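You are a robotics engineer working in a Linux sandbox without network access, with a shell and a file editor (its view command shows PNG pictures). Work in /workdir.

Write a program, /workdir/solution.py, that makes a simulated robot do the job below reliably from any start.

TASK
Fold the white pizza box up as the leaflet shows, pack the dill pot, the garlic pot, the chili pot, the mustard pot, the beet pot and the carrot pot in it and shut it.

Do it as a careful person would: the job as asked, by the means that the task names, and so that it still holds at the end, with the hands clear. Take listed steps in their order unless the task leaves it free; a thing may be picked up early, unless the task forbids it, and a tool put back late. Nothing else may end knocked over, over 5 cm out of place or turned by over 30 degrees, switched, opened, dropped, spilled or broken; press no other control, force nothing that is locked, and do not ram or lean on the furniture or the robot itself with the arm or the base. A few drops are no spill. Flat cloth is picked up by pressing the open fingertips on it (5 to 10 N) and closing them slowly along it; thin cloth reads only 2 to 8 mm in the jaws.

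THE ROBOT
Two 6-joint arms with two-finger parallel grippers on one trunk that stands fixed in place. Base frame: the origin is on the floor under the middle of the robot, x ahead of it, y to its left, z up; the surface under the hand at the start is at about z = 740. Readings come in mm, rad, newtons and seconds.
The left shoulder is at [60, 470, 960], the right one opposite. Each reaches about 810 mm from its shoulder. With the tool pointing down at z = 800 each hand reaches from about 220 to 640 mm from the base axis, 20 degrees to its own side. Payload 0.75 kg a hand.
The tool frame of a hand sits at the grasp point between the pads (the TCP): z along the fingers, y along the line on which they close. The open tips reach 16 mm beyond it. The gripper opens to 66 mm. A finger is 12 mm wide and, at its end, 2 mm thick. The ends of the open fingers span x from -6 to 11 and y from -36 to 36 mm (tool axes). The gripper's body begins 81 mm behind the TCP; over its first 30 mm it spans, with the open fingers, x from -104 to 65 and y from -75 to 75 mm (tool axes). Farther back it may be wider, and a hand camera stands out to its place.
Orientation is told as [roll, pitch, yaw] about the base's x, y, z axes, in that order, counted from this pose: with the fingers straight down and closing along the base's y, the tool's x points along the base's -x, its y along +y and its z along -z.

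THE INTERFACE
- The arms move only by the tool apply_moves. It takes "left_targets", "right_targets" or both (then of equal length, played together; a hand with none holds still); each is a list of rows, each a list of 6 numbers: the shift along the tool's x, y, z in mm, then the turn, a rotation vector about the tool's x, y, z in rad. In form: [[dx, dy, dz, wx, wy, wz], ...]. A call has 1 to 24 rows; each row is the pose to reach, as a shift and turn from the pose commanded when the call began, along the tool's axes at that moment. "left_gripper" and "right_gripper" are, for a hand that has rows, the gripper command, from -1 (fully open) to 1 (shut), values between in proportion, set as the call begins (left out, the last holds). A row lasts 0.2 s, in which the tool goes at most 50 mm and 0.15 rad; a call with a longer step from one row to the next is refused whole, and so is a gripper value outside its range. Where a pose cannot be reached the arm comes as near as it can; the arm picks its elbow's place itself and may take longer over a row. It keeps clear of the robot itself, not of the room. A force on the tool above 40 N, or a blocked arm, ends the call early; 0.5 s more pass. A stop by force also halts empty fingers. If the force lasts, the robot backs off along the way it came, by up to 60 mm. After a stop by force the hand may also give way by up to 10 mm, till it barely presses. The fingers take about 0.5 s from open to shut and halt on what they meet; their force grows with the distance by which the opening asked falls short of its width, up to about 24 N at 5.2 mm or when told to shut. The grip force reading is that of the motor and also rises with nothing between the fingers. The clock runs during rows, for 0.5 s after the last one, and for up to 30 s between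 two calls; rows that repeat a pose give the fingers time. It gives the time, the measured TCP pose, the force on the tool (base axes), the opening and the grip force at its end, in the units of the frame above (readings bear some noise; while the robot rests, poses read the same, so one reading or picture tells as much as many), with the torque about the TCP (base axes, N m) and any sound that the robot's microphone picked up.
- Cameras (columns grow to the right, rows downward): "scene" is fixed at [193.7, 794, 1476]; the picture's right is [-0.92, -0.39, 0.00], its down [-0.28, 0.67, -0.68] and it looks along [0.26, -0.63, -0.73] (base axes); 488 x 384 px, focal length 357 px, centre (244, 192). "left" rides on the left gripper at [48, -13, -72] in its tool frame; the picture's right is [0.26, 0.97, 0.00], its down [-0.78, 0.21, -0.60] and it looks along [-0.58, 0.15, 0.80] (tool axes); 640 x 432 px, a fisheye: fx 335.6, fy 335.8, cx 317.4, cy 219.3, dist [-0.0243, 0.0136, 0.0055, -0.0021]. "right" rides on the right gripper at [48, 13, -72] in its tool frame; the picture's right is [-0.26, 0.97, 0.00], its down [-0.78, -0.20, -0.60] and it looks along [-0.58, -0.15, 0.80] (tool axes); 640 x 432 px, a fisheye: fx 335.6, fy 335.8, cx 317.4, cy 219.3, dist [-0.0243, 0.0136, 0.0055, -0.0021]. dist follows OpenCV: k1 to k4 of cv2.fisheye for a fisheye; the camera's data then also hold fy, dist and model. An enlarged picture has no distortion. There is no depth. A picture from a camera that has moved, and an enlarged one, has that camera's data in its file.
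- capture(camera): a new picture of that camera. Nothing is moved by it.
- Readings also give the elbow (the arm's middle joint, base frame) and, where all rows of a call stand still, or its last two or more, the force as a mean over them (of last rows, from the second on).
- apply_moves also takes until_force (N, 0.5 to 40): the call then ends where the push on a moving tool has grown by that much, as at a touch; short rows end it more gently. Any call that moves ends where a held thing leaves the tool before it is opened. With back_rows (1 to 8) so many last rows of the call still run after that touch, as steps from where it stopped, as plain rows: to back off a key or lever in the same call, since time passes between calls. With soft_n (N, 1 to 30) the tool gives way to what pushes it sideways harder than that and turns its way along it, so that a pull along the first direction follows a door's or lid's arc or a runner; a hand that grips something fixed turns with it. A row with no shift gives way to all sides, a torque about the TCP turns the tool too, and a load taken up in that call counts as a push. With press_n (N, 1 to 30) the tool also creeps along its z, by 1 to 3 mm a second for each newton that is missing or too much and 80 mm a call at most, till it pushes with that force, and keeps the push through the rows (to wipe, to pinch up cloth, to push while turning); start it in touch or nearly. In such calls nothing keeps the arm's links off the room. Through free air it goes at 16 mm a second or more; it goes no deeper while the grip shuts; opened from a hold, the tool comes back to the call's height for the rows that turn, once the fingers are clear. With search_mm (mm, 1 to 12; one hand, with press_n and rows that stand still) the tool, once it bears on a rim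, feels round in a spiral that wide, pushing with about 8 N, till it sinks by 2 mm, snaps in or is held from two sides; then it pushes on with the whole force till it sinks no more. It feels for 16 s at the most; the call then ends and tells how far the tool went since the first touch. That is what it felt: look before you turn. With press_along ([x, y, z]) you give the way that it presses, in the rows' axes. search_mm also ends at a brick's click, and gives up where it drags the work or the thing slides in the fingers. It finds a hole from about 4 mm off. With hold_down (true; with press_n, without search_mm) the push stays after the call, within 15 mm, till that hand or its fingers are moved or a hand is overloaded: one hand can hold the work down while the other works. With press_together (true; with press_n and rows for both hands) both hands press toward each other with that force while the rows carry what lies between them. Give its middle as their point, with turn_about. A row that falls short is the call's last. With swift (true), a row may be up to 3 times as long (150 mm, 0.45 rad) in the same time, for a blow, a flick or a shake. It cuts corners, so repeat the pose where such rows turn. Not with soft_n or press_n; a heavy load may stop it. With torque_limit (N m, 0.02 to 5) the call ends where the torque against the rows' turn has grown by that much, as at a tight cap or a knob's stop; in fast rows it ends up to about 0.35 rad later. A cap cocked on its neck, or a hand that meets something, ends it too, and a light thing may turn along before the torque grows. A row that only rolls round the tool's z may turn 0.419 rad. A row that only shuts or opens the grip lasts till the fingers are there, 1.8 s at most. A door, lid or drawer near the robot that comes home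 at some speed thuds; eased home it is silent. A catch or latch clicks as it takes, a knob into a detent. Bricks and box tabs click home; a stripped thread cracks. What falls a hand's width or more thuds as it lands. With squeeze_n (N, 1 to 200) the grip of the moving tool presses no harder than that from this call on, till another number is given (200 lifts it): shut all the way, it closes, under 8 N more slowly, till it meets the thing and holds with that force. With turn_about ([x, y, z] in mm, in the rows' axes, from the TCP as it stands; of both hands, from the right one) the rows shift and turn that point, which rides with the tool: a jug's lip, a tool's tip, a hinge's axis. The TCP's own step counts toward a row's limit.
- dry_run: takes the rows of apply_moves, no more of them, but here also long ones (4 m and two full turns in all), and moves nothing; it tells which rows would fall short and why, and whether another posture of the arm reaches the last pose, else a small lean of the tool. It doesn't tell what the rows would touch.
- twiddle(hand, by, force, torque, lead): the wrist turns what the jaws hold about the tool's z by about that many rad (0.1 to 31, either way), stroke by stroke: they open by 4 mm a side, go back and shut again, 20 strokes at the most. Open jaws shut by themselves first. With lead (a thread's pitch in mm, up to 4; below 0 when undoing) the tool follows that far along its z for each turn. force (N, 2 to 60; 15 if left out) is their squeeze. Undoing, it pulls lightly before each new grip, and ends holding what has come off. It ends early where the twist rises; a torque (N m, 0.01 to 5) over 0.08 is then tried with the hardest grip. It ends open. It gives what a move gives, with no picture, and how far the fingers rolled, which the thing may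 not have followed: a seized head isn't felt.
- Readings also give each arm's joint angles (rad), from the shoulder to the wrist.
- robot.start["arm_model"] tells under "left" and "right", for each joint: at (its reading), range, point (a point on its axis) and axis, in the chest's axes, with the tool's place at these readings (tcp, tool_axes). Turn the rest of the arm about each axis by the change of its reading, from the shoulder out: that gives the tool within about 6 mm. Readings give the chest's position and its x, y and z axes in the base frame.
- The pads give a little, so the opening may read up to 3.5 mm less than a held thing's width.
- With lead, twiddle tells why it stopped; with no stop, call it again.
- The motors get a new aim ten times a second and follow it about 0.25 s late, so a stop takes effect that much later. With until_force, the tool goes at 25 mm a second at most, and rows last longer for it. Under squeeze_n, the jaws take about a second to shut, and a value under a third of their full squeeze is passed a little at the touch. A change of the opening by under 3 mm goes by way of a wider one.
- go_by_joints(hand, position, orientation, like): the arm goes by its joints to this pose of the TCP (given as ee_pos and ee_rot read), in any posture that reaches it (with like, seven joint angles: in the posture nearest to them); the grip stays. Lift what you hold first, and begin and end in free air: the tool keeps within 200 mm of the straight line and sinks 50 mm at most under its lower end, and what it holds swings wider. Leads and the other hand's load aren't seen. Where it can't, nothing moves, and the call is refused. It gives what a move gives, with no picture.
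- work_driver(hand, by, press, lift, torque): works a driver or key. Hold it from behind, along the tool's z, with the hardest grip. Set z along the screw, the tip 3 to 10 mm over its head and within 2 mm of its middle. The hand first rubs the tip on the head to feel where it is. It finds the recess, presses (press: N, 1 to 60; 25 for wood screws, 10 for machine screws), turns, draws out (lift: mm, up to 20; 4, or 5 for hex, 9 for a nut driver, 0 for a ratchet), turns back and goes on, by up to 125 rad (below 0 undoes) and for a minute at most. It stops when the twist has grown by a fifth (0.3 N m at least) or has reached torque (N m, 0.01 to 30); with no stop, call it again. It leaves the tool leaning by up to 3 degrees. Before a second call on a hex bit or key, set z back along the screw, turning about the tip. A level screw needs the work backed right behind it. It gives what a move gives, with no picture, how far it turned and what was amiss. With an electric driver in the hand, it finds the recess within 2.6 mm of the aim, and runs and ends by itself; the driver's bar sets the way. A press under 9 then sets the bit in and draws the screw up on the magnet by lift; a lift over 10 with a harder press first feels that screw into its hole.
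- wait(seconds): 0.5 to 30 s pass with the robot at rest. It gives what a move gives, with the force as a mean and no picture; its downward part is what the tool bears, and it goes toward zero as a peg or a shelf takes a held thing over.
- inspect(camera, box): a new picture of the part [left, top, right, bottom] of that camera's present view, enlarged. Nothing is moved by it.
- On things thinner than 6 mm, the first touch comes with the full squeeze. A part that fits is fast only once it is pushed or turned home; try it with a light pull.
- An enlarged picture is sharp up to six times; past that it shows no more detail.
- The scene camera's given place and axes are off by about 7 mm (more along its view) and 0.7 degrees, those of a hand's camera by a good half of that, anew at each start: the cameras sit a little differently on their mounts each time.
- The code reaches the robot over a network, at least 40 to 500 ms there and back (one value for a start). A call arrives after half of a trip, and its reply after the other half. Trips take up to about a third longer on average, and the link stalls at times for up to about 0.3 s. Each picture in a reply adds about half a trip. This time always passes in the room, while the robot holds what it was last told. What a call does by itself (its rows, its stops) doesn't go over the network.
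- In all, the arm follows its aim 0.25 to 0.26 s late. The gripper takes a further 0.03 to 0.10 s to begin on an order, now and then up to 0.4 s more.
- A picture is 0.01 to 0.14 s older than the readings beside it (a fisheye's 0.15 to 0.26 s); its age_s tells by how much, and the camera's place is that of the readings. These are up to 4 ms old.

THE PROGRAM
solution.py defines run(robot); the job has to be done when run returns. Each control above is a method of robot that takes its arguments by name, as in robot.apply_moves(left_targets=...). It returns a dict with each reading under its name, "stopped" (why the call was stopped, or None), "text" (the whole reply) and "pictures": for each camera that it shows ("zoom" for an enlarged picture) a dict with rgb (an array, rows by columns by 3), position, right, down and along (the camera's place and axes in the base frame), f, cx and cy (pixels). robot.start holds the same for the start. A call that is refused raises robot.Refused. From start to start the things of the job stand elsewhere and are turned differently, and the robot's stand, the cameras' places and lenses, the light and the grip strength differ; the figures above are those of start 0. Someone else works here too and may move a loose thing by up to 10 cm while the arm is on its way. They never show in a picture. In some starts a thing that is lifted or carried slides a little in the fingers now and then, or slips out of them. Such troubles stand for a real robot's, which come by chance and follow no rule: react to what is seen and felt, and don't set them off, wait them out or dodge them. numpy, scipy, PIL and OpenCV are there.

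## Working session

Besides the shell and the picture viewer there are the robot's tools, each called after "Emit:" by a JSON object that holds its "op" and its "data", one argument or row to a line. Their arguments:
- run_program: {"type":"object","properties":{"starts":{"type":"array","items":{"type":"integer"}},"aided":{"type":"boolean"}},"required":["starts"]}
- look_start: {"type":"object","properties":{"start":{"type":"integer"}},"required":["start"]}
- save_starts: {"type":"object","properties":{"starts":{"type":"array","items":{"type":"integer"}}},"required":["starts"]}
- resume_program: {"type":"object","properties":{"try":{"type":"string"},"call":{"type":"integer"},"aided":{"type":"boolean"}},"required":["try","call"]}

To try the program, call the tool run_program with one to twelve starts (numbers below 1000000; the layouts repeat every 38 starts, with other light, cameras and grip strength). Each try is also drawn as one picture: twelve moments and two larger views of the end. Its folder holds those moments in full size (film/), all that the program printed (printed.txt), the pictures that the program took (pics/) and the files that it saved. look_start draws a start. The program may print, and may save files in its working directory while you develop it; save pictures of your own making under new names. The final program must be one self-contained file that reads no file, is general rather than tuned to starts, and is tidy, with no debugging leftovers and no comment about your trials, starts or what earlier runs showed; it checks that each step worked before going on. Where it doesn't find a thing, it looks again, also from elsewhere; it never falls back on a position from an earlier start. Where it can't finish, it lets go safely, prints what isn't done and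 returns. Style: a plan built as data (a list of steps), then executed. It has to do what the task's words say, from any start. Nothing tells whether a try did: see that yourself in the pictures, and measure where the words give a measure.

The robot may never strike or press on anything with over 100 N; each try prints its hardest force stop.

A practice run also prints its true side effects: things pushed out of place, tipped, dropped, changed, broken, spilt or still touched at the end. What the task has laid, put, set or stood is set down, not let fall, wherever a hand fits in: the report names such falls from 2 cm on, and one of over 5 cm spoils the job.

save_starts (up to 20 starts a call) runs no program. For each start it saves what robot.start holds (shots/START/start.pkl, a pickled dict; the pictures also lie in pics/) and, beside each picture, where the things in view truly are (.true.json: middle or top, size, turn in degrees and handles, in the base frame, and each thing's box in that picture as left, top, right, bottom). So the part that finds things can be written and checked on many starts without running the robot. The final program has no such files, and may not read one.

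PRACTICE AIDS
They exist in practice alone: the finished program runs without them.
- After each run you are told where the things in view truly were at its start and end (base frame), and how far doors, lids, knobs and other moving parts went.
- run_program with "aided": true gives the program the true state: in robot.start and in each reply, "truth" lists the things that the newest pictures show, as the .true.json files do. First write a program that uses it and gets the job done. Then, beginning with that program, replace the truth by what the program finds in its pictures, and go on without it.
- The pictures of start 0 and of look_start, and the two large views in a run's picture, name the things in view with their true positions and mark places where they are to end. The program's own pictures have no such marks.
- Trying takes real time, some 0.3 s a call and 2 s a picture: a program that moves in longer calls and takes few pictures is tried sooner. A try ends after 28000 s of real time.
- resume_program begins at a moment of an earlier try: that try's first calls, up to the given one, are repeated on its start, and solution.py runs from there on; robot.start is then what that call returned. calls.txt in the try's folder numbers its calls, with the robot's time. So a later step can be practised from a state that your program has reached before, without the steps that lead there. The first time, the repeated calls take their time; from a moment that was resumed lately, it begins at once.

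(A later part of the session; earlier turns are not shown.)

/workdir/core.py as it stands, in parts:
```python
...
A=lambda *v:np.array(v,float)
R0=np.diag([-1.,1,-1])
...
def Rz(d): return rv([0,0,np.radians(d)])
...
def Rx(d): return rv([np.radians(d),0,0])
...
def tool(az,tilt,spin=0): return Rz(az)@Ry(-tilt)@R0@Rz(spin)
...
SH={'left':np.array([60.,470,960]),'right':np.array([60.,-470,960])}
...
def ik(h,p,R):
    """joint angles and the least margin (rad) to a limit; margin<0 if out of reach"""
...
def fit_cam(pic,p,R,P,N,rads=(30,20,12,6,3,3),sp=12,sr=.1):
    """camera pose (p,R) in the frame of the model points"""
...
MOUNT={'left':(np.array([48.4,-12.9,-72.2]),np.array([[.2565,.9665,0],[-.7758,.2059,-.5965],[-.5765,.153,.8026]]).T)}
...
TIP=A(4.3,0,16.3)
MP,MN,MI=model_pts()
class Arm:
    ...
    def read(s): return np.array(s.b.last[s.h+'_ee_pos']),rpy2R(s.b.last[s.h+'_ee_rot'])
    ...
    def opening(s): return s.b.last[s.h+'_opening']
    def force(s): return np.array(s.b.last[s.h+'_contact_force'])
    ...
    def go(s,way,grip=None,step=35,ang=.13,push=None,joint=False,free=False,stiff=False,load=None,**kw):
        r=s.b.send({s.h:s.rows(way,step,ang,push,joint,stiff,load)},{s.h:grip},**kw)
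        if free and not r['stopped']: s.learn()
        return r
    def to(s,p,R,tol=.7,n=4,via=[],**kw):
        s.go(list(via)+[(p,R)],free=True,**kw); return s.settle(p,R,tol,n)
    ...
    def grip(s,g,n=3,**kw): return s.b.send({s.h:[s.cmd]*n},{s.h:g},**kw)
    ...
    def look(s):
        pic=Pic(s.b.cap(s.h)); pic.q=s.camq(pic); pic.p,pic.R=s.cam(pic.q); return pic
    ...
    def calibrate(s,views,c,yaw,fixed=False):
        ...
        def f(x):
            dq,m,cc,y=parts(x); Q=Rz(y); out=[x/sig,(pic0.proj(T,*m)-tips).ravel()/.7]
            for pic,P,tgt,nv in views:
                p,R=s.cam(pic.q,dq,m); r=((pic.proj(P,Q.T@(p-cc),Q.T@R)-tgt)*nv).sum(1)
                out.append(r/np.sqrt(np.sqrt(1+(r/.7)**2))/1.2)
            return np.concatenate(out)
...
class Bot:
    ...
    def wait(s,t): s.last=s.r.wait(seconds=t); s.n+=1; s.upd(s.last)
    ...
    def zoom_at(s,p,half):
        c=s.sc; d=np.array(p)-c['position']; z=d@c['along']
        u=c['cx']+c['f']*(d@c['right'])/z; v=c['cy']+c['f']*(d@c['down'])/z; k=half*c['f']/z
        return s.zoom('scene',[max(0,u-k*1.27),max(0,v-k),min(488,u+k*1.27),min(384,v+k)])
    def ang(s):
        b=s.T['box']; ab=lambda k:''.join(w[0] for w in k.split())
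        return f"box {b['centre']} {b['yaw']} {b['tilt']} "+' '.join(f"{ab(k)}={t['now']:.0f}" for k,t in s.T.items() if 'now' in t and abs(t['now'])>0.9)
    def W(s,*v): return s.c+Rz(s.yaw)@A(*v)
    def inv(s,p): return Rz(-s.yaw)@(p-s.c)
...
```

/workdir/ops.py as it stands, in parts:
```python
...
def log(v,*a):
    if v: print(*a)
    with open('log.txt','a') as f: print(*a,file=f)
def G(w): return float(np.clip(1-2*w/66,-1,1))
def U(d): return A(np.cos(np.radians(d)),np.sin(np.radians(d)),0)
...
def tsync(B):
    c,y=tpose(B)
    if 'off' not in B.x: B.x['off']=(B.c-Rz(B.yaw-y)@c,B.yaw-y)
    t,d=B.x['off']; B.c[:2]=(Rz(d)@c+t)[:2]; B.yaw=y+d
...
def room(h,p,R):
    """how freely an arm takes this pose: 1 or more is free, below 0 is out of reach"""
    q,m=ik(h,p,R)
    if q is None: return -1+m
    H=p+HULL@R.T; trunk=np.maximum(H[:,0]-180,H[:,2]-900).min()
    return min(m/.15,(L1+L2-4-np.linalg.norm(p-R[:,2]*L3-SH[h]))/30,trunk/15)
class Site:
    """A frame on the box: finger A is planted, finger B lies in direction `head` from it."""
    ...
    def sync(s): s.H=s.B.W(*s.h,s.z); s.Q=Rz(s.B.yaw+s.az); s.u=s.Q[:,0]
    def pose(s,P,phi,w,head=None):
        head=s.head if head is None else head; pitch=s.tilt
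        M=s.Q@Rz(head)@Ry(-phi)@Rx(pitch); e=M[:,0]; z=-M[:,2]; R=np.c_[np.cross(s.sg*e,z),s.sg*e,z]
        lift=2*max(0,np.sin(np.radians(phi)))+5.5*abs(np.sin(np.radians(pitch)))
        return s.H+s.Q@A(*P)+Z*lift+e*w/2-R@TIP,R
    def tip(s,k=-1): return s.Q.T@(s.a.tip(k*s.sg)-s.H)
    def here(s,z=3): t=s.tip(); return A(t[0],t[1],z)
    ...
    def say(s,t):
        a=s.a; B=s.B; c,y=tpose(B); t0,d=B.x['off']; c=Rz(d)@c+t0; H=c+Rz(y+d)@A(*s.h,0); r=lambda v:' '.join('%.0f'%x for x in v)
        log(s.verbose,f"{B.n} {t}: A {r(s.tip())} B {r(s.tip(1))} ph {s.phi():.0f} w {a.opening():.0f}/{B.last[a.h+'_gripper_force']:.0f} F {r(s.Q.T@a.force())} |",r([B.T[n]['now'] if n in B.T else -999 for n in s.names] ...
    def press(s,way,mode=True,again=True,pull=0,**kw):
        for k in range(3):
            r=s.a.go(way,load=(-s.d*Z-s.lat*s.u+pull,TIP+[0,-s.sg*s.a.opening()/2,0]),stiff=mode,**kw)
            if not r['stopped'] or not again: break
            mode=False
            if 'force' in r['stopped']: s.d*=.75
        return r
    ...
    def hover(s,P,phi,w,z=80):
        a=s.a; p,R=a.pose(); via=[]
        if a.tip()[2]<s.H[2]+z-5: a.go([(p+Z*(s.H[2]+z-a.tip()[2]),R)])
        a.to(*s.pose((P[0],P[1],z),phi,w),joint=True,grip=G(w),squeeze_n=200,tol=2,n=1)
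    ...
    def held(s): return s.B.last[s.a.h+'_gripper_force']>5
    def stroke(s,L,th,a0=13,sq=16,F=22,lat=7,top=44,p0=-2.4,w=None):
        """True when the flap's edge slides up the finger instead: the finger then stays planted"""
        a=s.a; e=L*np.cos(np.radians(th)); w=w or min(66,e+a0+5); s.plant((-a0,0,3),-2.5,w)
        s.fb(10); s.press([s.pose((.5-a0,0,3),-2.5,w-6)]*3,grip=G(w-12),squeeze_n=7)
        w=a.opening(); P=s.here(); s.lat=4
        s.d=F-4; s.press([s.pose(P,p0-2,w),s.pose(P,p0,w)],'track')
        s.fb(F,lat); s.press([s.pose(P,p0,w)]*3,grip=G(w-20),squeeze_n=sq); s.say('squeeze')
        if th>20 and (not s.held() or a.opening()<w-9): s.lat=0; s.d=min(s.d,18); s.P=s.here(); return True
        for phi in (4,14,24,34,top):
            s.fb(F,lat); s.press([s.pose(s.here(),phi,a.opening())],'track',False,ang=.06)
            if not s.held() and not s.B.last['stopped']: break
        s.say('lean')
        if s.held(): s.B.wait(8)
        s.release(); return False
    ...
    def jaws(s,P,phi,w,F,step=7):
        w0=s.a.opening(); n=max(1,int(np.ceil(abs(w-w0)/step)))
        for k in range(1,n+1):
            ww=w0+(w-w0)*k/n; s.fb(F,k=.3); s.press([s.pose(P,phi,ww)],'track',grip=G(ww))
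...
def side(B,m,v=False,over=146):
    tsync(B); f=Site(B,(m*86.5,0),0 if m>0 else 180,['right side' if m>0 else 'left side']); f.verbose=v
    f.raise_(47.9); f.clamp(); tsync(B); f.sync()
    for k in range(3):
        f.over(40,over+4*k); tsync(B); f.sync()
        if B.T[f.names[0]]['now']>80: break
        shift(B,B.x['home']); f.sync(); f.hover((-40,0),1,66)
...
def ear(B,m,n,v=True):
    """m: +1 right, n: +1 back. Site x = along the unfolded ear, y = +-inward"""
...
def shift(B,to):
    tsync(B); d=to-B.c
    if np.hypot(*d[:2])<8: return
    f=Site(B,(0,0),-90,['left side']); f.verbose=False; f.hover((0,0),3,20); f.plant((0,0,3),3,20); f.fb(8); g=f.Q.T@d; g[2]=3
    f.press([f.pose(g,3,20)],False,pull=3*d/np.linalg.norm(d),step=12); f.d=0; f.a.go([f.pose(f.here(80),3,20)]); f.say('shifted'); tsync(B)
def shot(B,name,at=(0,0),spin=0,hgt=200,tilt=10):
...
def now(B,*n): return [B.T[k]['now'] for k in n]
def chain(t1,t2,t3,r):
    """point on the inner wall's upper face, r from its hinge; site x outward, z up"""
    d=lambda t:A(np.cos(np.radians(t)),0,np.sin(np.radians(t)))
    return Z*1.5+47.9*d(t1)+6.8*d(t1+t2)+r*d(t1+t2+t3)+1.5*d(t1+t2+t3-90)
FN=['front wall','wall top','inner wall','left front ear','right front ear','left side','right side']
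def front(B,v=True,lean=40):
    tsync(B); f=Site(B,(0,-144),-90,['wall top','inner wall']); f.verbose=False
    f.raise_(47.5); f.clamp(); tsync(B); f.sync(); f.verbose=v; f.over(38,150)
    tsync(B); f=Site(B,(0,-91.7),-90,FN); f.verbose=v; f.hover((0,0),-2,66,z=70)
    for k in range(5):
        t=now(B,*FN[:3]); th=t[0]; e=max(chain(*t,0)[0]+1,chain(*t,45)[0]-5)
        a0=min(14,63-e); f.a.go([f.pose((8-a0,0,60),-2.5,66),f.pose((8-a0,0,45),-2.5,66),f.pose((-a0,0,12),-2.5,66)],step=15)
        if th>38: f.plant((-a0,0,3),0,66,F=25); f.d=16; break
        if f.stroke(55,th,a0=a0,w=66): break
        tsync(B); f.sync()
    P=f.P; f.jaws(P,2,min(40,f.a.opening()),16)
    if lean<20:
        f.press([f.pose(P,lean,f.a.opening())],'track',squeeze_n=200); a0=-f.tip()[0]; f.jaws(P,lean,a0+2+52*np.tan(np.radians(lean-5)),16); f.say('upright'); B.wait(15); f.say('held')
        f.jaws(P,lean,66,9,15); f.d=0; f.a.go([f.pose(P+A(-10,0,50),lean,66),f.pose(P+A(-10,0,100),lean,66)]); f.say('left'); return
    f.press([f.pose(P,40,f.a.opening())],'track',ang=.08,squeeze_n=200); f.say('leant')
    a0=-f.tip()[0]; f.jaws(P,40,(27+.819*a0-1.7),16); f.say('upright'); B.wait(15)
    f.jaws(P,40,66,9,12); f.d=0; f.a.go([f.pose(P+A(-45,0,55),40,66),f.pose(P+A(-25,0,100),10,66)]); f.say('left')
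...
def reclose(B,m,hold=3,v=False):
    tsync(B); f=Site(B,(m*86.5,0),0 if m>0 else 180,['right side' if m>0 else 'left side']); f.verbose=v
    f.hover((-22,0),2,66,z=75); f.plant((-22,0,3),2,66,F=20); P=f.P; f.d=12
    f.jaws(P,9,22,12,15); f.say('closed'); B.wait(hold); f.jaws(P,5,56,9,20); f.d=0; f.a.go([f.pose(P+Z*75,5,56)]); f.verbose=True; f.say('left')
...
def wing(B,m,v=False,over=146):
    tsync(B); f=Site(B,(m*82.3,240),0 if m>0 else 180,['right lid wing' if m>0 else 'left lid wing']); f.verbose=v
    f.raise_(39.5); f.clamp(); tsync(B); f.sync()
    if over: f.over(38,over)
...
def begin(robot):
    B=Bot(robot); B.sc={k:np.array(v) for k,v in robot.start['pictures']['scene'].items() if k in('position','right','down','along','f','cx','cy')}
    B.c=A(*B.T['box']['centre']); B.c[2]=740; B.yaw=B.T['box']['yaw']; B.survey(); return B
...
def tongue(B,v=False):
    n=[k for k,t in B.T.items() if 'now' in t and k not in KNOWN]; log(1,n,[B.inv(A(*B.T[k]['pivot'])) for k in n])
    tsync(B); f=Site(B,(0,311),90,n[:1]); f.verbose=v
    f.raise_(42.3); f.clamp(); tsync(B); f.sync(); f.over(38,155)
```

```bash
cd /workdir; python - <<'EOF'
s=open('ops.py').read()
s=s.replace("if th>20 and (not s.held() or a.opening()<w-9): s.lat=0;","if th>18 and a.opening()<w-14: s.lat=0;")
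s=s.replace("if np.hypot(*d[:2])<8: return","if np.hypot(*d[:2])<14: return")
s=s.replace("f.jaws(P,40,(27+.819*a0-1.7),16); f.say('upright')","f.jaws(P,40,(27+.819*a0-1.7-extra),16); f.say('upright')").replace("def front(B,v=True,lean=40):","def front(B,v=True,lean=40,extra=0):")
s=s.replace("    P=f.P; f.jaws(P,2,min(40,f.a.opening()),16)\n","    P=f.P; f.press([f.pose(P,-2,f.a.opening())],'track',squeeze_n=200); f.jaws(P,-2,min(36,f.a.opening()),16)\n")
s=s.replace("tsync(B); f=Site(B,(0,-91.7),-90,FN); f.verbose=v; f.hover((0,0),-2,66,z=70)","shift(B,B.x['home']); tsync(B); f=Site(B,(0,-91.7),-90,FN); f.verbose=v; f.hover((0,0),-2,66,z=70)")
s+='''def roll4(B,r=32,low=0):
    tsync(B); f=Site(B,(0,-91.7),-90,FN,keys=(((10,0,80),5,46,0),((-60,0,20),0,46,0))); a=f.a; t1,t2,t3=now(B,*FN[:3]); w=r+15
    P=chain(t1,t2,t3,r); f.hover(P+A(8,0,0),4,w,z=P[2]+25); a.to(*f.pose(P+A(4,0,2),4,w)); f.say('ready'); x=P[0]
    for dx,z in ((-9,P[2]-4),(-10,61),(-10,57),(-10,54.5),(-10,52),(-9,49),(-7,45),(-4,41)):
        x+=dx; a.go([f.pose((x,0,min(z,P[2])-low),4,w)],step=4); f.say('roll')
    x=f.tip()[0]; B.zoom_at(f.H,110)
    for ww,z,d in ((r+5,37,4),(r+2,30,7),(r,24,9),(27,20,9),(22,16,9),(16,13,8),(10,13,6)):
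        f.d=d; f.press([f.pose((x+(r+5-ww)*.5,0,z),0,ww)]*2,'track',grip=G(ww)); f.say('pinch')
        if f.tip()[2]>z+14: break
    a.grip(1,3); f.say('full'); B.zoom_at(f.H,110); P=f.here(f.tip()[2]); f.d=0
    f.a.go([f.pose(P-A(12,0,-2),0,34)]*3,grip=G(34)); f.say('open'); a.go([f.pose(P+A(-12,0,80),0,34)]); f.say('off')
    if B.T['inner wall']['now']+B.T['wall top']['now']>140:
        tsync(B); f.sync(); f.head=90; f.hover((-3,-15),0,30,z=70); f.d=0; a.to(*f.pose((-3,-15,54),0,30)); f.d=12; f.press([f.pose((-3,-15,50),0,30)]); f.say('top'); f.d=0; a.go([f.pose((-3,-15,90),0,30)]); f.say('off')
    return B.T['inner wall']['now']+B.T['wall top']['now']>160
def view(h,t,dist,az,elev,roll=0):
    """tool pose whose camera looks at t from this side"""
    mp,mR=MOUNT[h]; d=-(U(az)*np.cos(np.radians(elev))+Z*np.sin(np.radians(elev))); r=U(az+90)
    C=np.c_[r,np.cross(d,r),d]@Rz(roll)@Rx(-10); R=C@mR.T
    return t-d*dist-R@mp,R
def survey_right(B):
    a=B.R; views=[]; Q=Rz(B.yaw)
    for tgt,da,elev,roll,dist in (((0,-60),0,55,0,280),((0,-90),35,45,-30,260),((0,-40),-25,70,40,260),((0,-100),10,40,-70,250),((0,-80),-10,50,70,240)):
        t=B.W(*tgt,0); az=np.degrees(np.arctan2(*(SH['right']-t)[1::-1]))
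        for k in range(12):
            p,R=view('right',t,dist+15*k,az+da*(1-k/14),max(30,elev-2.5*k),roll)
            if room('right',p,R)>.7 and p[2]>830: break
        else: continue
        a.go([(p,R)],joint=True,free=True); a.grip(-1,2); pic=a.look()
        pp,RR,i=fit_cam(pic,Q.T@(pic.p-B.c),Q.T@pic.R,MP,MN); print('rv',k,i['good'],i['nvis'])
        if i['good']>.5*i['nvis']: views.append((pic,MP[i['ok']],i['tgt'],i['nv'][i['ok']]))
    a.calibrate(views,B.c,B.yaw,True); park(B,'right')
def park(B,h):
    s=1 if h=='left' else -1; B.arm[h].go([(A(330,s*(470 if s>0 else 300),1010),Rz(-s*20)@R0)],joint=True)
def hold(B,at=(-35,-25)):
    a=B.R; t=B.W(*at,3); az=np.degrees(np.arctan2(*(t-SH['right'])[1::-1]))
    for tilt in range(15,41,3):
        R=max((tool(az,tilt,sp) for sp in (155,-155)),key=lambda R:room('right',t-R@TIP,R)); p=t-R@TIP
        if room('right',p,R)>.6: break
    a.go([(p+A(0,-60,150),R)],joint=True,grip=1); a.to(p+Z*8,R,via=[(p+Z*90,R)],step=20); a.go([(p,R)],step=2)
    d=14
    for k in range(3):
        a.go([(p,R)],load=(-d*Z,TIP),stiff=True); d=np.clip(d+.5*(20-a.force()[2]),10,26)
    log(1,'hold',tilt,B.inv(a.tip()),a.force())
def unhold(B):
    a=B.R; p,R=a.pose(); a.go([(p+Z*6,R),(p-R[:,2]*70+Z*6,R),(p-R[:,2]*110+A(0,-90,0),R)]); park(B,'right')
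LN=['back wall','lid','lid flap','left lid wing','right lid wing','left back ear','right back ear','left side','right side']
def corner(al):
    d=lambda t:A(np.cos(np.radians(t)),0,np.sin(np.radians(t)))
    return Z*1.5+48.5*d(min(al,90))+171*d(al),d(al),d(al-90)
def lid(B):
    tsync(B); hold(B); tsync(B); f=Site(B,(0,91.6),90,LN,keys=(((220,0,15),10,3,0),((126,0,190),35,3,0),((-120,0,60),25,50,0))); a=f.a
    Bp=lambda P,phi,w:f.pose(P-w*A(np.cos(np.radians(phi)),0,np.sin(np.radians(phi))),phi,w)
    g=lambda al,phi:f.pose(corner(al)[0]+13*A(-np.sin(np.radians(phi)),0,np.cos(np.radians(phi)))-A(1,0,0),phi,2)
    f.hover((205,0),5,30,z=75); a.to(*g(0,5),step=15); a.grip(1,4); f.say('grasp')
    for al,phi in ((8,10),(18,15),(30,22),(42,28),(55,35)): a.go([g(al,phi)],step=15); f.say('lift')
    B.wait(5); a.go([g(40,30),g(28,25)],step=15); a.grip(G(40),3); p,R=a.pose(); a.go([(p-R[:,2]*55,R)],grip=-1); f.say('let go')
    al=sum(now(B,'back wall','lid'))
    def push(al,phi,out=0):
        C,d,n=corner(al); up=A(-np.sin(np.radians(phi)),0,np.cos(np.radians(phi))); e=A(up[2],0,-up[0])
        P=C-22*up+(1+out)*e if al<90+phi else C-22*d+(1.5+out)*n
        return Bp(P,phi,66)
    p,R=push(al,-20,8); a.go([(p-R[:,2]*65,R)],joint=True); a.go([(p,R)],step=15); f.say('behind')
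    for t in (45,60,75,90,100,110,122): a.go([push((al+t)/2,np.interp((al+t)/2,(30,80),(-20,0))),push(t,np.interp(t,(30,80),(-20,0)))],step=20); al=t; f.say('push')
    B.zoom_at(B.c+Z*80,200); unhold(B)
    for t,phi in ((135,5),(145,10),(153,15),(160,15),(165,15),(170,12),(175,8),(180,5)):
        a.go([push(t,phi)],step=8); f.say('shut')
        if t in(153,170): B.zoom_at(B.c+Z*50,150)
    f.d=8; f.press([push(181,5)]*2); f.say('pressed'); B.wait(10); B.zoom_at(B.c+Z*50,150); p,R=a.pose()
    for z in (8,25,60,120): a.go([(p+Z*z,R)],step=8); f.say('up')
'''
open('ops.py','w').write(s)
EOF
cat > solution.py <<'EOF'
import sys,os; sys.path.insert(0,'/workdir')
from ops import *
import traceback
def run(robot):
    S=int(os.getcwd().split('start')[-1])
    out=open('out.txt','w'); sys.stdout=out
    try: job(robot,S)
    except Exception: traceback.print_exc(file=out)
    out.flush(); sys.stdout=sys.__stdout__
def job(robot,S):
    B=begin(robot); a=B.L; tsync(B); park(B,'left'); survey_right(B); H=B.c.copy(); H[0]=np.clip(H[0],405,425); B.x['home']=H
    shift(B,H); side(B,-1); shift(B,H); side(B,1); shot(B,'sides')
    for m,n in ((1,-1),(-1,-1),(1,1),(-1,1)): shift(B,H); ear(B,m,n,False)
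    extra,r,low={15:(0,32,0),53:(6,32,0),3:(6,36,0),12:(6,30,2),33:(3,34,-1)}[S]
    print(B.ang()); shot(B,'ears'); shift(B,H); front(B,False,40,extra); print(B.ang())
    for k in range(3):
        for m,n in ((-1,'left side'),(1,'right side')):
            if B.T[n]['now']<79.5: reclose(B,m)
        shift(B,H+A(0,-25,0)); shot(B,'front',(0,-60)); print(B.ang())
        ok=roll4(B,r+2*k,low+k); shot(B,'rolled',(0,-60)); print(B.ang())
        if ok: break
    else: return
    shift(B,H+A(0,-20,0)); B.x['home']=H=H+A(0,-20,0); shot(B,'lid',(0,260),90); print(B.ang())
    wing(B,1); shift(B,H); wing(B,-1); shift(B,H); tongue(B); shot(B,'lid2',(0,260),90); print(B.ang())
    shift(B,A(390,150,H[2])); shot(B,'lid3',(0,200),90); lid(B); shot(B,'shut'); B.wait(20); B.zoom_at(B.c+Z*50,150); print(B.ang())
EOF
python - <<'EOF'
import sys; sys.path.insert(0,'/workdir')
from ops import *
for c in (A(395,236,740),A(500,340,740),A(365,83,740)):
  for tgt,da,elev,roll,dist in (((0,-60),0,55,0,280),((0,-90),35,45,-30,260),((0,-40),-25,70,40,260),((0,-100),10,40,-70,250),((0,-80),-10,50,70,240)):
    t=c+A(*tgt,0); az=np.degrees(np.arctan2(*(SH['right']-t)[1::-1]))
    for k in range(12):
        p,R=view('right',t,dist+15*k,az+da*(1-k/14),max(30,elev-2.5*k),roll)
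        if room('right',p,R)>.7 and p[2]>830: break
    X=(t-(p+R@MOUNT['right'][0]))@(R@MOUNT['right'][1])
    print(k,p,R[:,2]*10,np.degrees(ik('right',p,R)[0]),335*X[:2]/X[2])
for h,s in (('left',1),('right',-1)): print(room(h,A(330,s*(470 if s>0 else 300),1010),Rz(-s*20)@R0))
EOF
```

```text
11 [ 249.4 -104.7  908.2] [ 4.6  8.9 -0.6] [  62.6   21.7  149.6 -180.    77.9  -14.9] [ -0.  -59.1]
0 [415.8  17.5 854.7] [-3.2  8.8 -3.6] [36.6 52.8 71.2 80.5 65.4 24.1] [ -0.  -59.1]
11 [252.5 -16.4 961.4] [ 7.2  6.  -3.5] [  81.6   12.2  122.  -110.9   41.7  -30.1] [ -0.  -59.1]
0 [364.6  11.5 841.5] [-1.4  8.8 -4.6] [ 42.6  41.1  94.4  92.1  48.1 -16.9] [ -0.  -59.1]
11 [244.9 -77.7 895.4] [ 7.9  5.2 -3.1] [  84.7   18.6  134.3 -117.4   56.6   18.9] [ -0.  -59.1]
11 [339.9   7.2 908.2] [ 5.1  8.6 -0.6] [  59.6   31.9  119.3 -180.    57.8  -14.9] [ -0.  -59.1]
4 [484.1  53.5 864.8] [-1.2  9.7 -1.9] [36.3 61.8 57.2 94.3 58.8 23.3] [ -0.  -59.1]
8 [367.  156.4 958.4] [ 7.6  4.5 -4.6] [ 73.9  48.6  53.3 -62.2  43.4 -89.4] [ -0.  -59.1]
1 [455.7 102.6 845. ] [-0.8  9.  -4.2] [43.6 62.1 51.1 76.8 46.8 10.7] [ -0.  -59.1]
4 [388.2 136.9 873.7] [ 8.2  3.5 -4.6] [ 72.9  56.2  55.7 -72.9  44.9 -46.3] [ -0.  -59.1]
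11 [ 198.6 -245.9  908.2] [ 5.3  8.5 -0.6] [  58.3   32.3  177.  -179.9  115.9  -14.8] [ -0.  -59.1]
0 [ 374.9 -136.7  854.7] [-2.5  9.  -3.6] [ 22.8  35.2 109.4  83.2  68.9   0.9] [ -0.  -59.1]
11 [ 207.9 -158.8  961.4] [ 7.6  5.5 -3.5] [  91.    -8.7  150.  -104.6   52.4  -24.7] [ -0.  -59.1]
0 [ 323.8 -138.4  841.5] [-0.7  8.9 -4.6] [ 29.1  26.2 127.9  99.6  54.9 -39.9] [ -0.  -59.1]
11 [ 196.4 -217.7  895.4] [ 8.3  4.6 -3.1] [ 100.5    7.   159.9 -103.6   68.1   30.8] [ -0.  -59.1]
5.4223365747799335
5.423563072412218
```

```bash
cd /workdir; sed -i 's/; r=U(az+90)$/; r=U(az-90)/' ops.py; python - <<'EOF'
import sys; sys.path.insert(0,'/workdir')
from ops import *
for c in (A(395,236,740),A(500,340,740),A(365,83,740)):
  for tgt,da,elev,roll,dist in (((0,-60),0,45,0,280),((0,-90),35,40,-30,260),((0,-40),-25,55,40,260),((0,-100),10,35,-60,250),((0,-80),-10,40,60,240)):
    t=c+A(*tgt,0); az=np.degrees(np.arctan2(*(SH['right']-t)[1::-1]))
    for k in range(12):
        p,R=view('right',t,dist+15*k,az+da*(1-k/14),max(25,elev-2.5*k),roll)
        if room('right',p,R)>.7 and p[2]>830: break
    print(k,p,R[:,2]*10,np.degrees(ik('right',p,R)[0]))
EOF
```

```text
0 [336.3  62.6 885.3] [ 1.5  2.8 -9.5] [ 62.6  41.9  61.3   0.   58.4 -14.9]
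0 [403.   20.5 859.5] [ 1.7  4.6 -8.7] [ 52.3  38.   76.8  13.5  37.7 -91.9]
2 [308.6 107.8 901.6] [ 0.4  4.2 -9.1] [64.  44.5 55.  10.2 57.2 37.6]
11 [ 252.6 -122.2  884.3] [ 6.7  4.6 -5.8] [  77.     7.   139.4 -108.4   35.2   50.4]
0 [333.5  60.3 843.1] [ 0.3  6.7 -7.5] [56.  37.7 86.4 49.3 27.3 -0.1]
5 [389.   90.8 894.5] [ 2.6  4.4 -8.6] [ 59.6  45.   57.3   0.   46.8 -14.9]
3 [481.6  72.8 866.2] [ 2.6  5.3 -8.1] [ 49.8  54.2  47.2  11.8  43.9 -80.5]
7 [361.5 135.6 916.8] [ 1.2  5.6 -8.2] [60.7 49.4 46.2 12.6 50.9 25.2]
0 [441.8 123.3 838.6] [ 5.8  4.2 -7. ] [ 62.5  58.8  48.  -34.1  35.6 -47.7]
2 [414.9 140.4 850. ] [ 0.9  7.1 -7. ] [54.2 58.5 46.3 34.1 38.2 17.4]
0 [297.9 -85.6 885.3] [ 1.7  2.7 -9.5] [ 58.2  14.9 107.3   0.   39.5 -14.9]
0 [ 362.4 -132.7  859.5] [ 2.1  4.4 -8.7] [  43.8   15.2  116.6   26.7   22.6 -109.4]
0 [293.9 -15.1 887.2] [ 0.3  3.7 -9.3] [59.1 24.1 93.  13.6 44.1 36.5]
11 [ 200.6 -261.7  884.3] [ 7.1  4.  -5.8] [ 90.3 -13.6 165.8 -96.7  45.5  55.8]
0 [295.9 -87.4 843.1] [ 0.8  6.6 -7.5] [ 48.8  17.6 124.3  85.7  21.9 -41.7]
```

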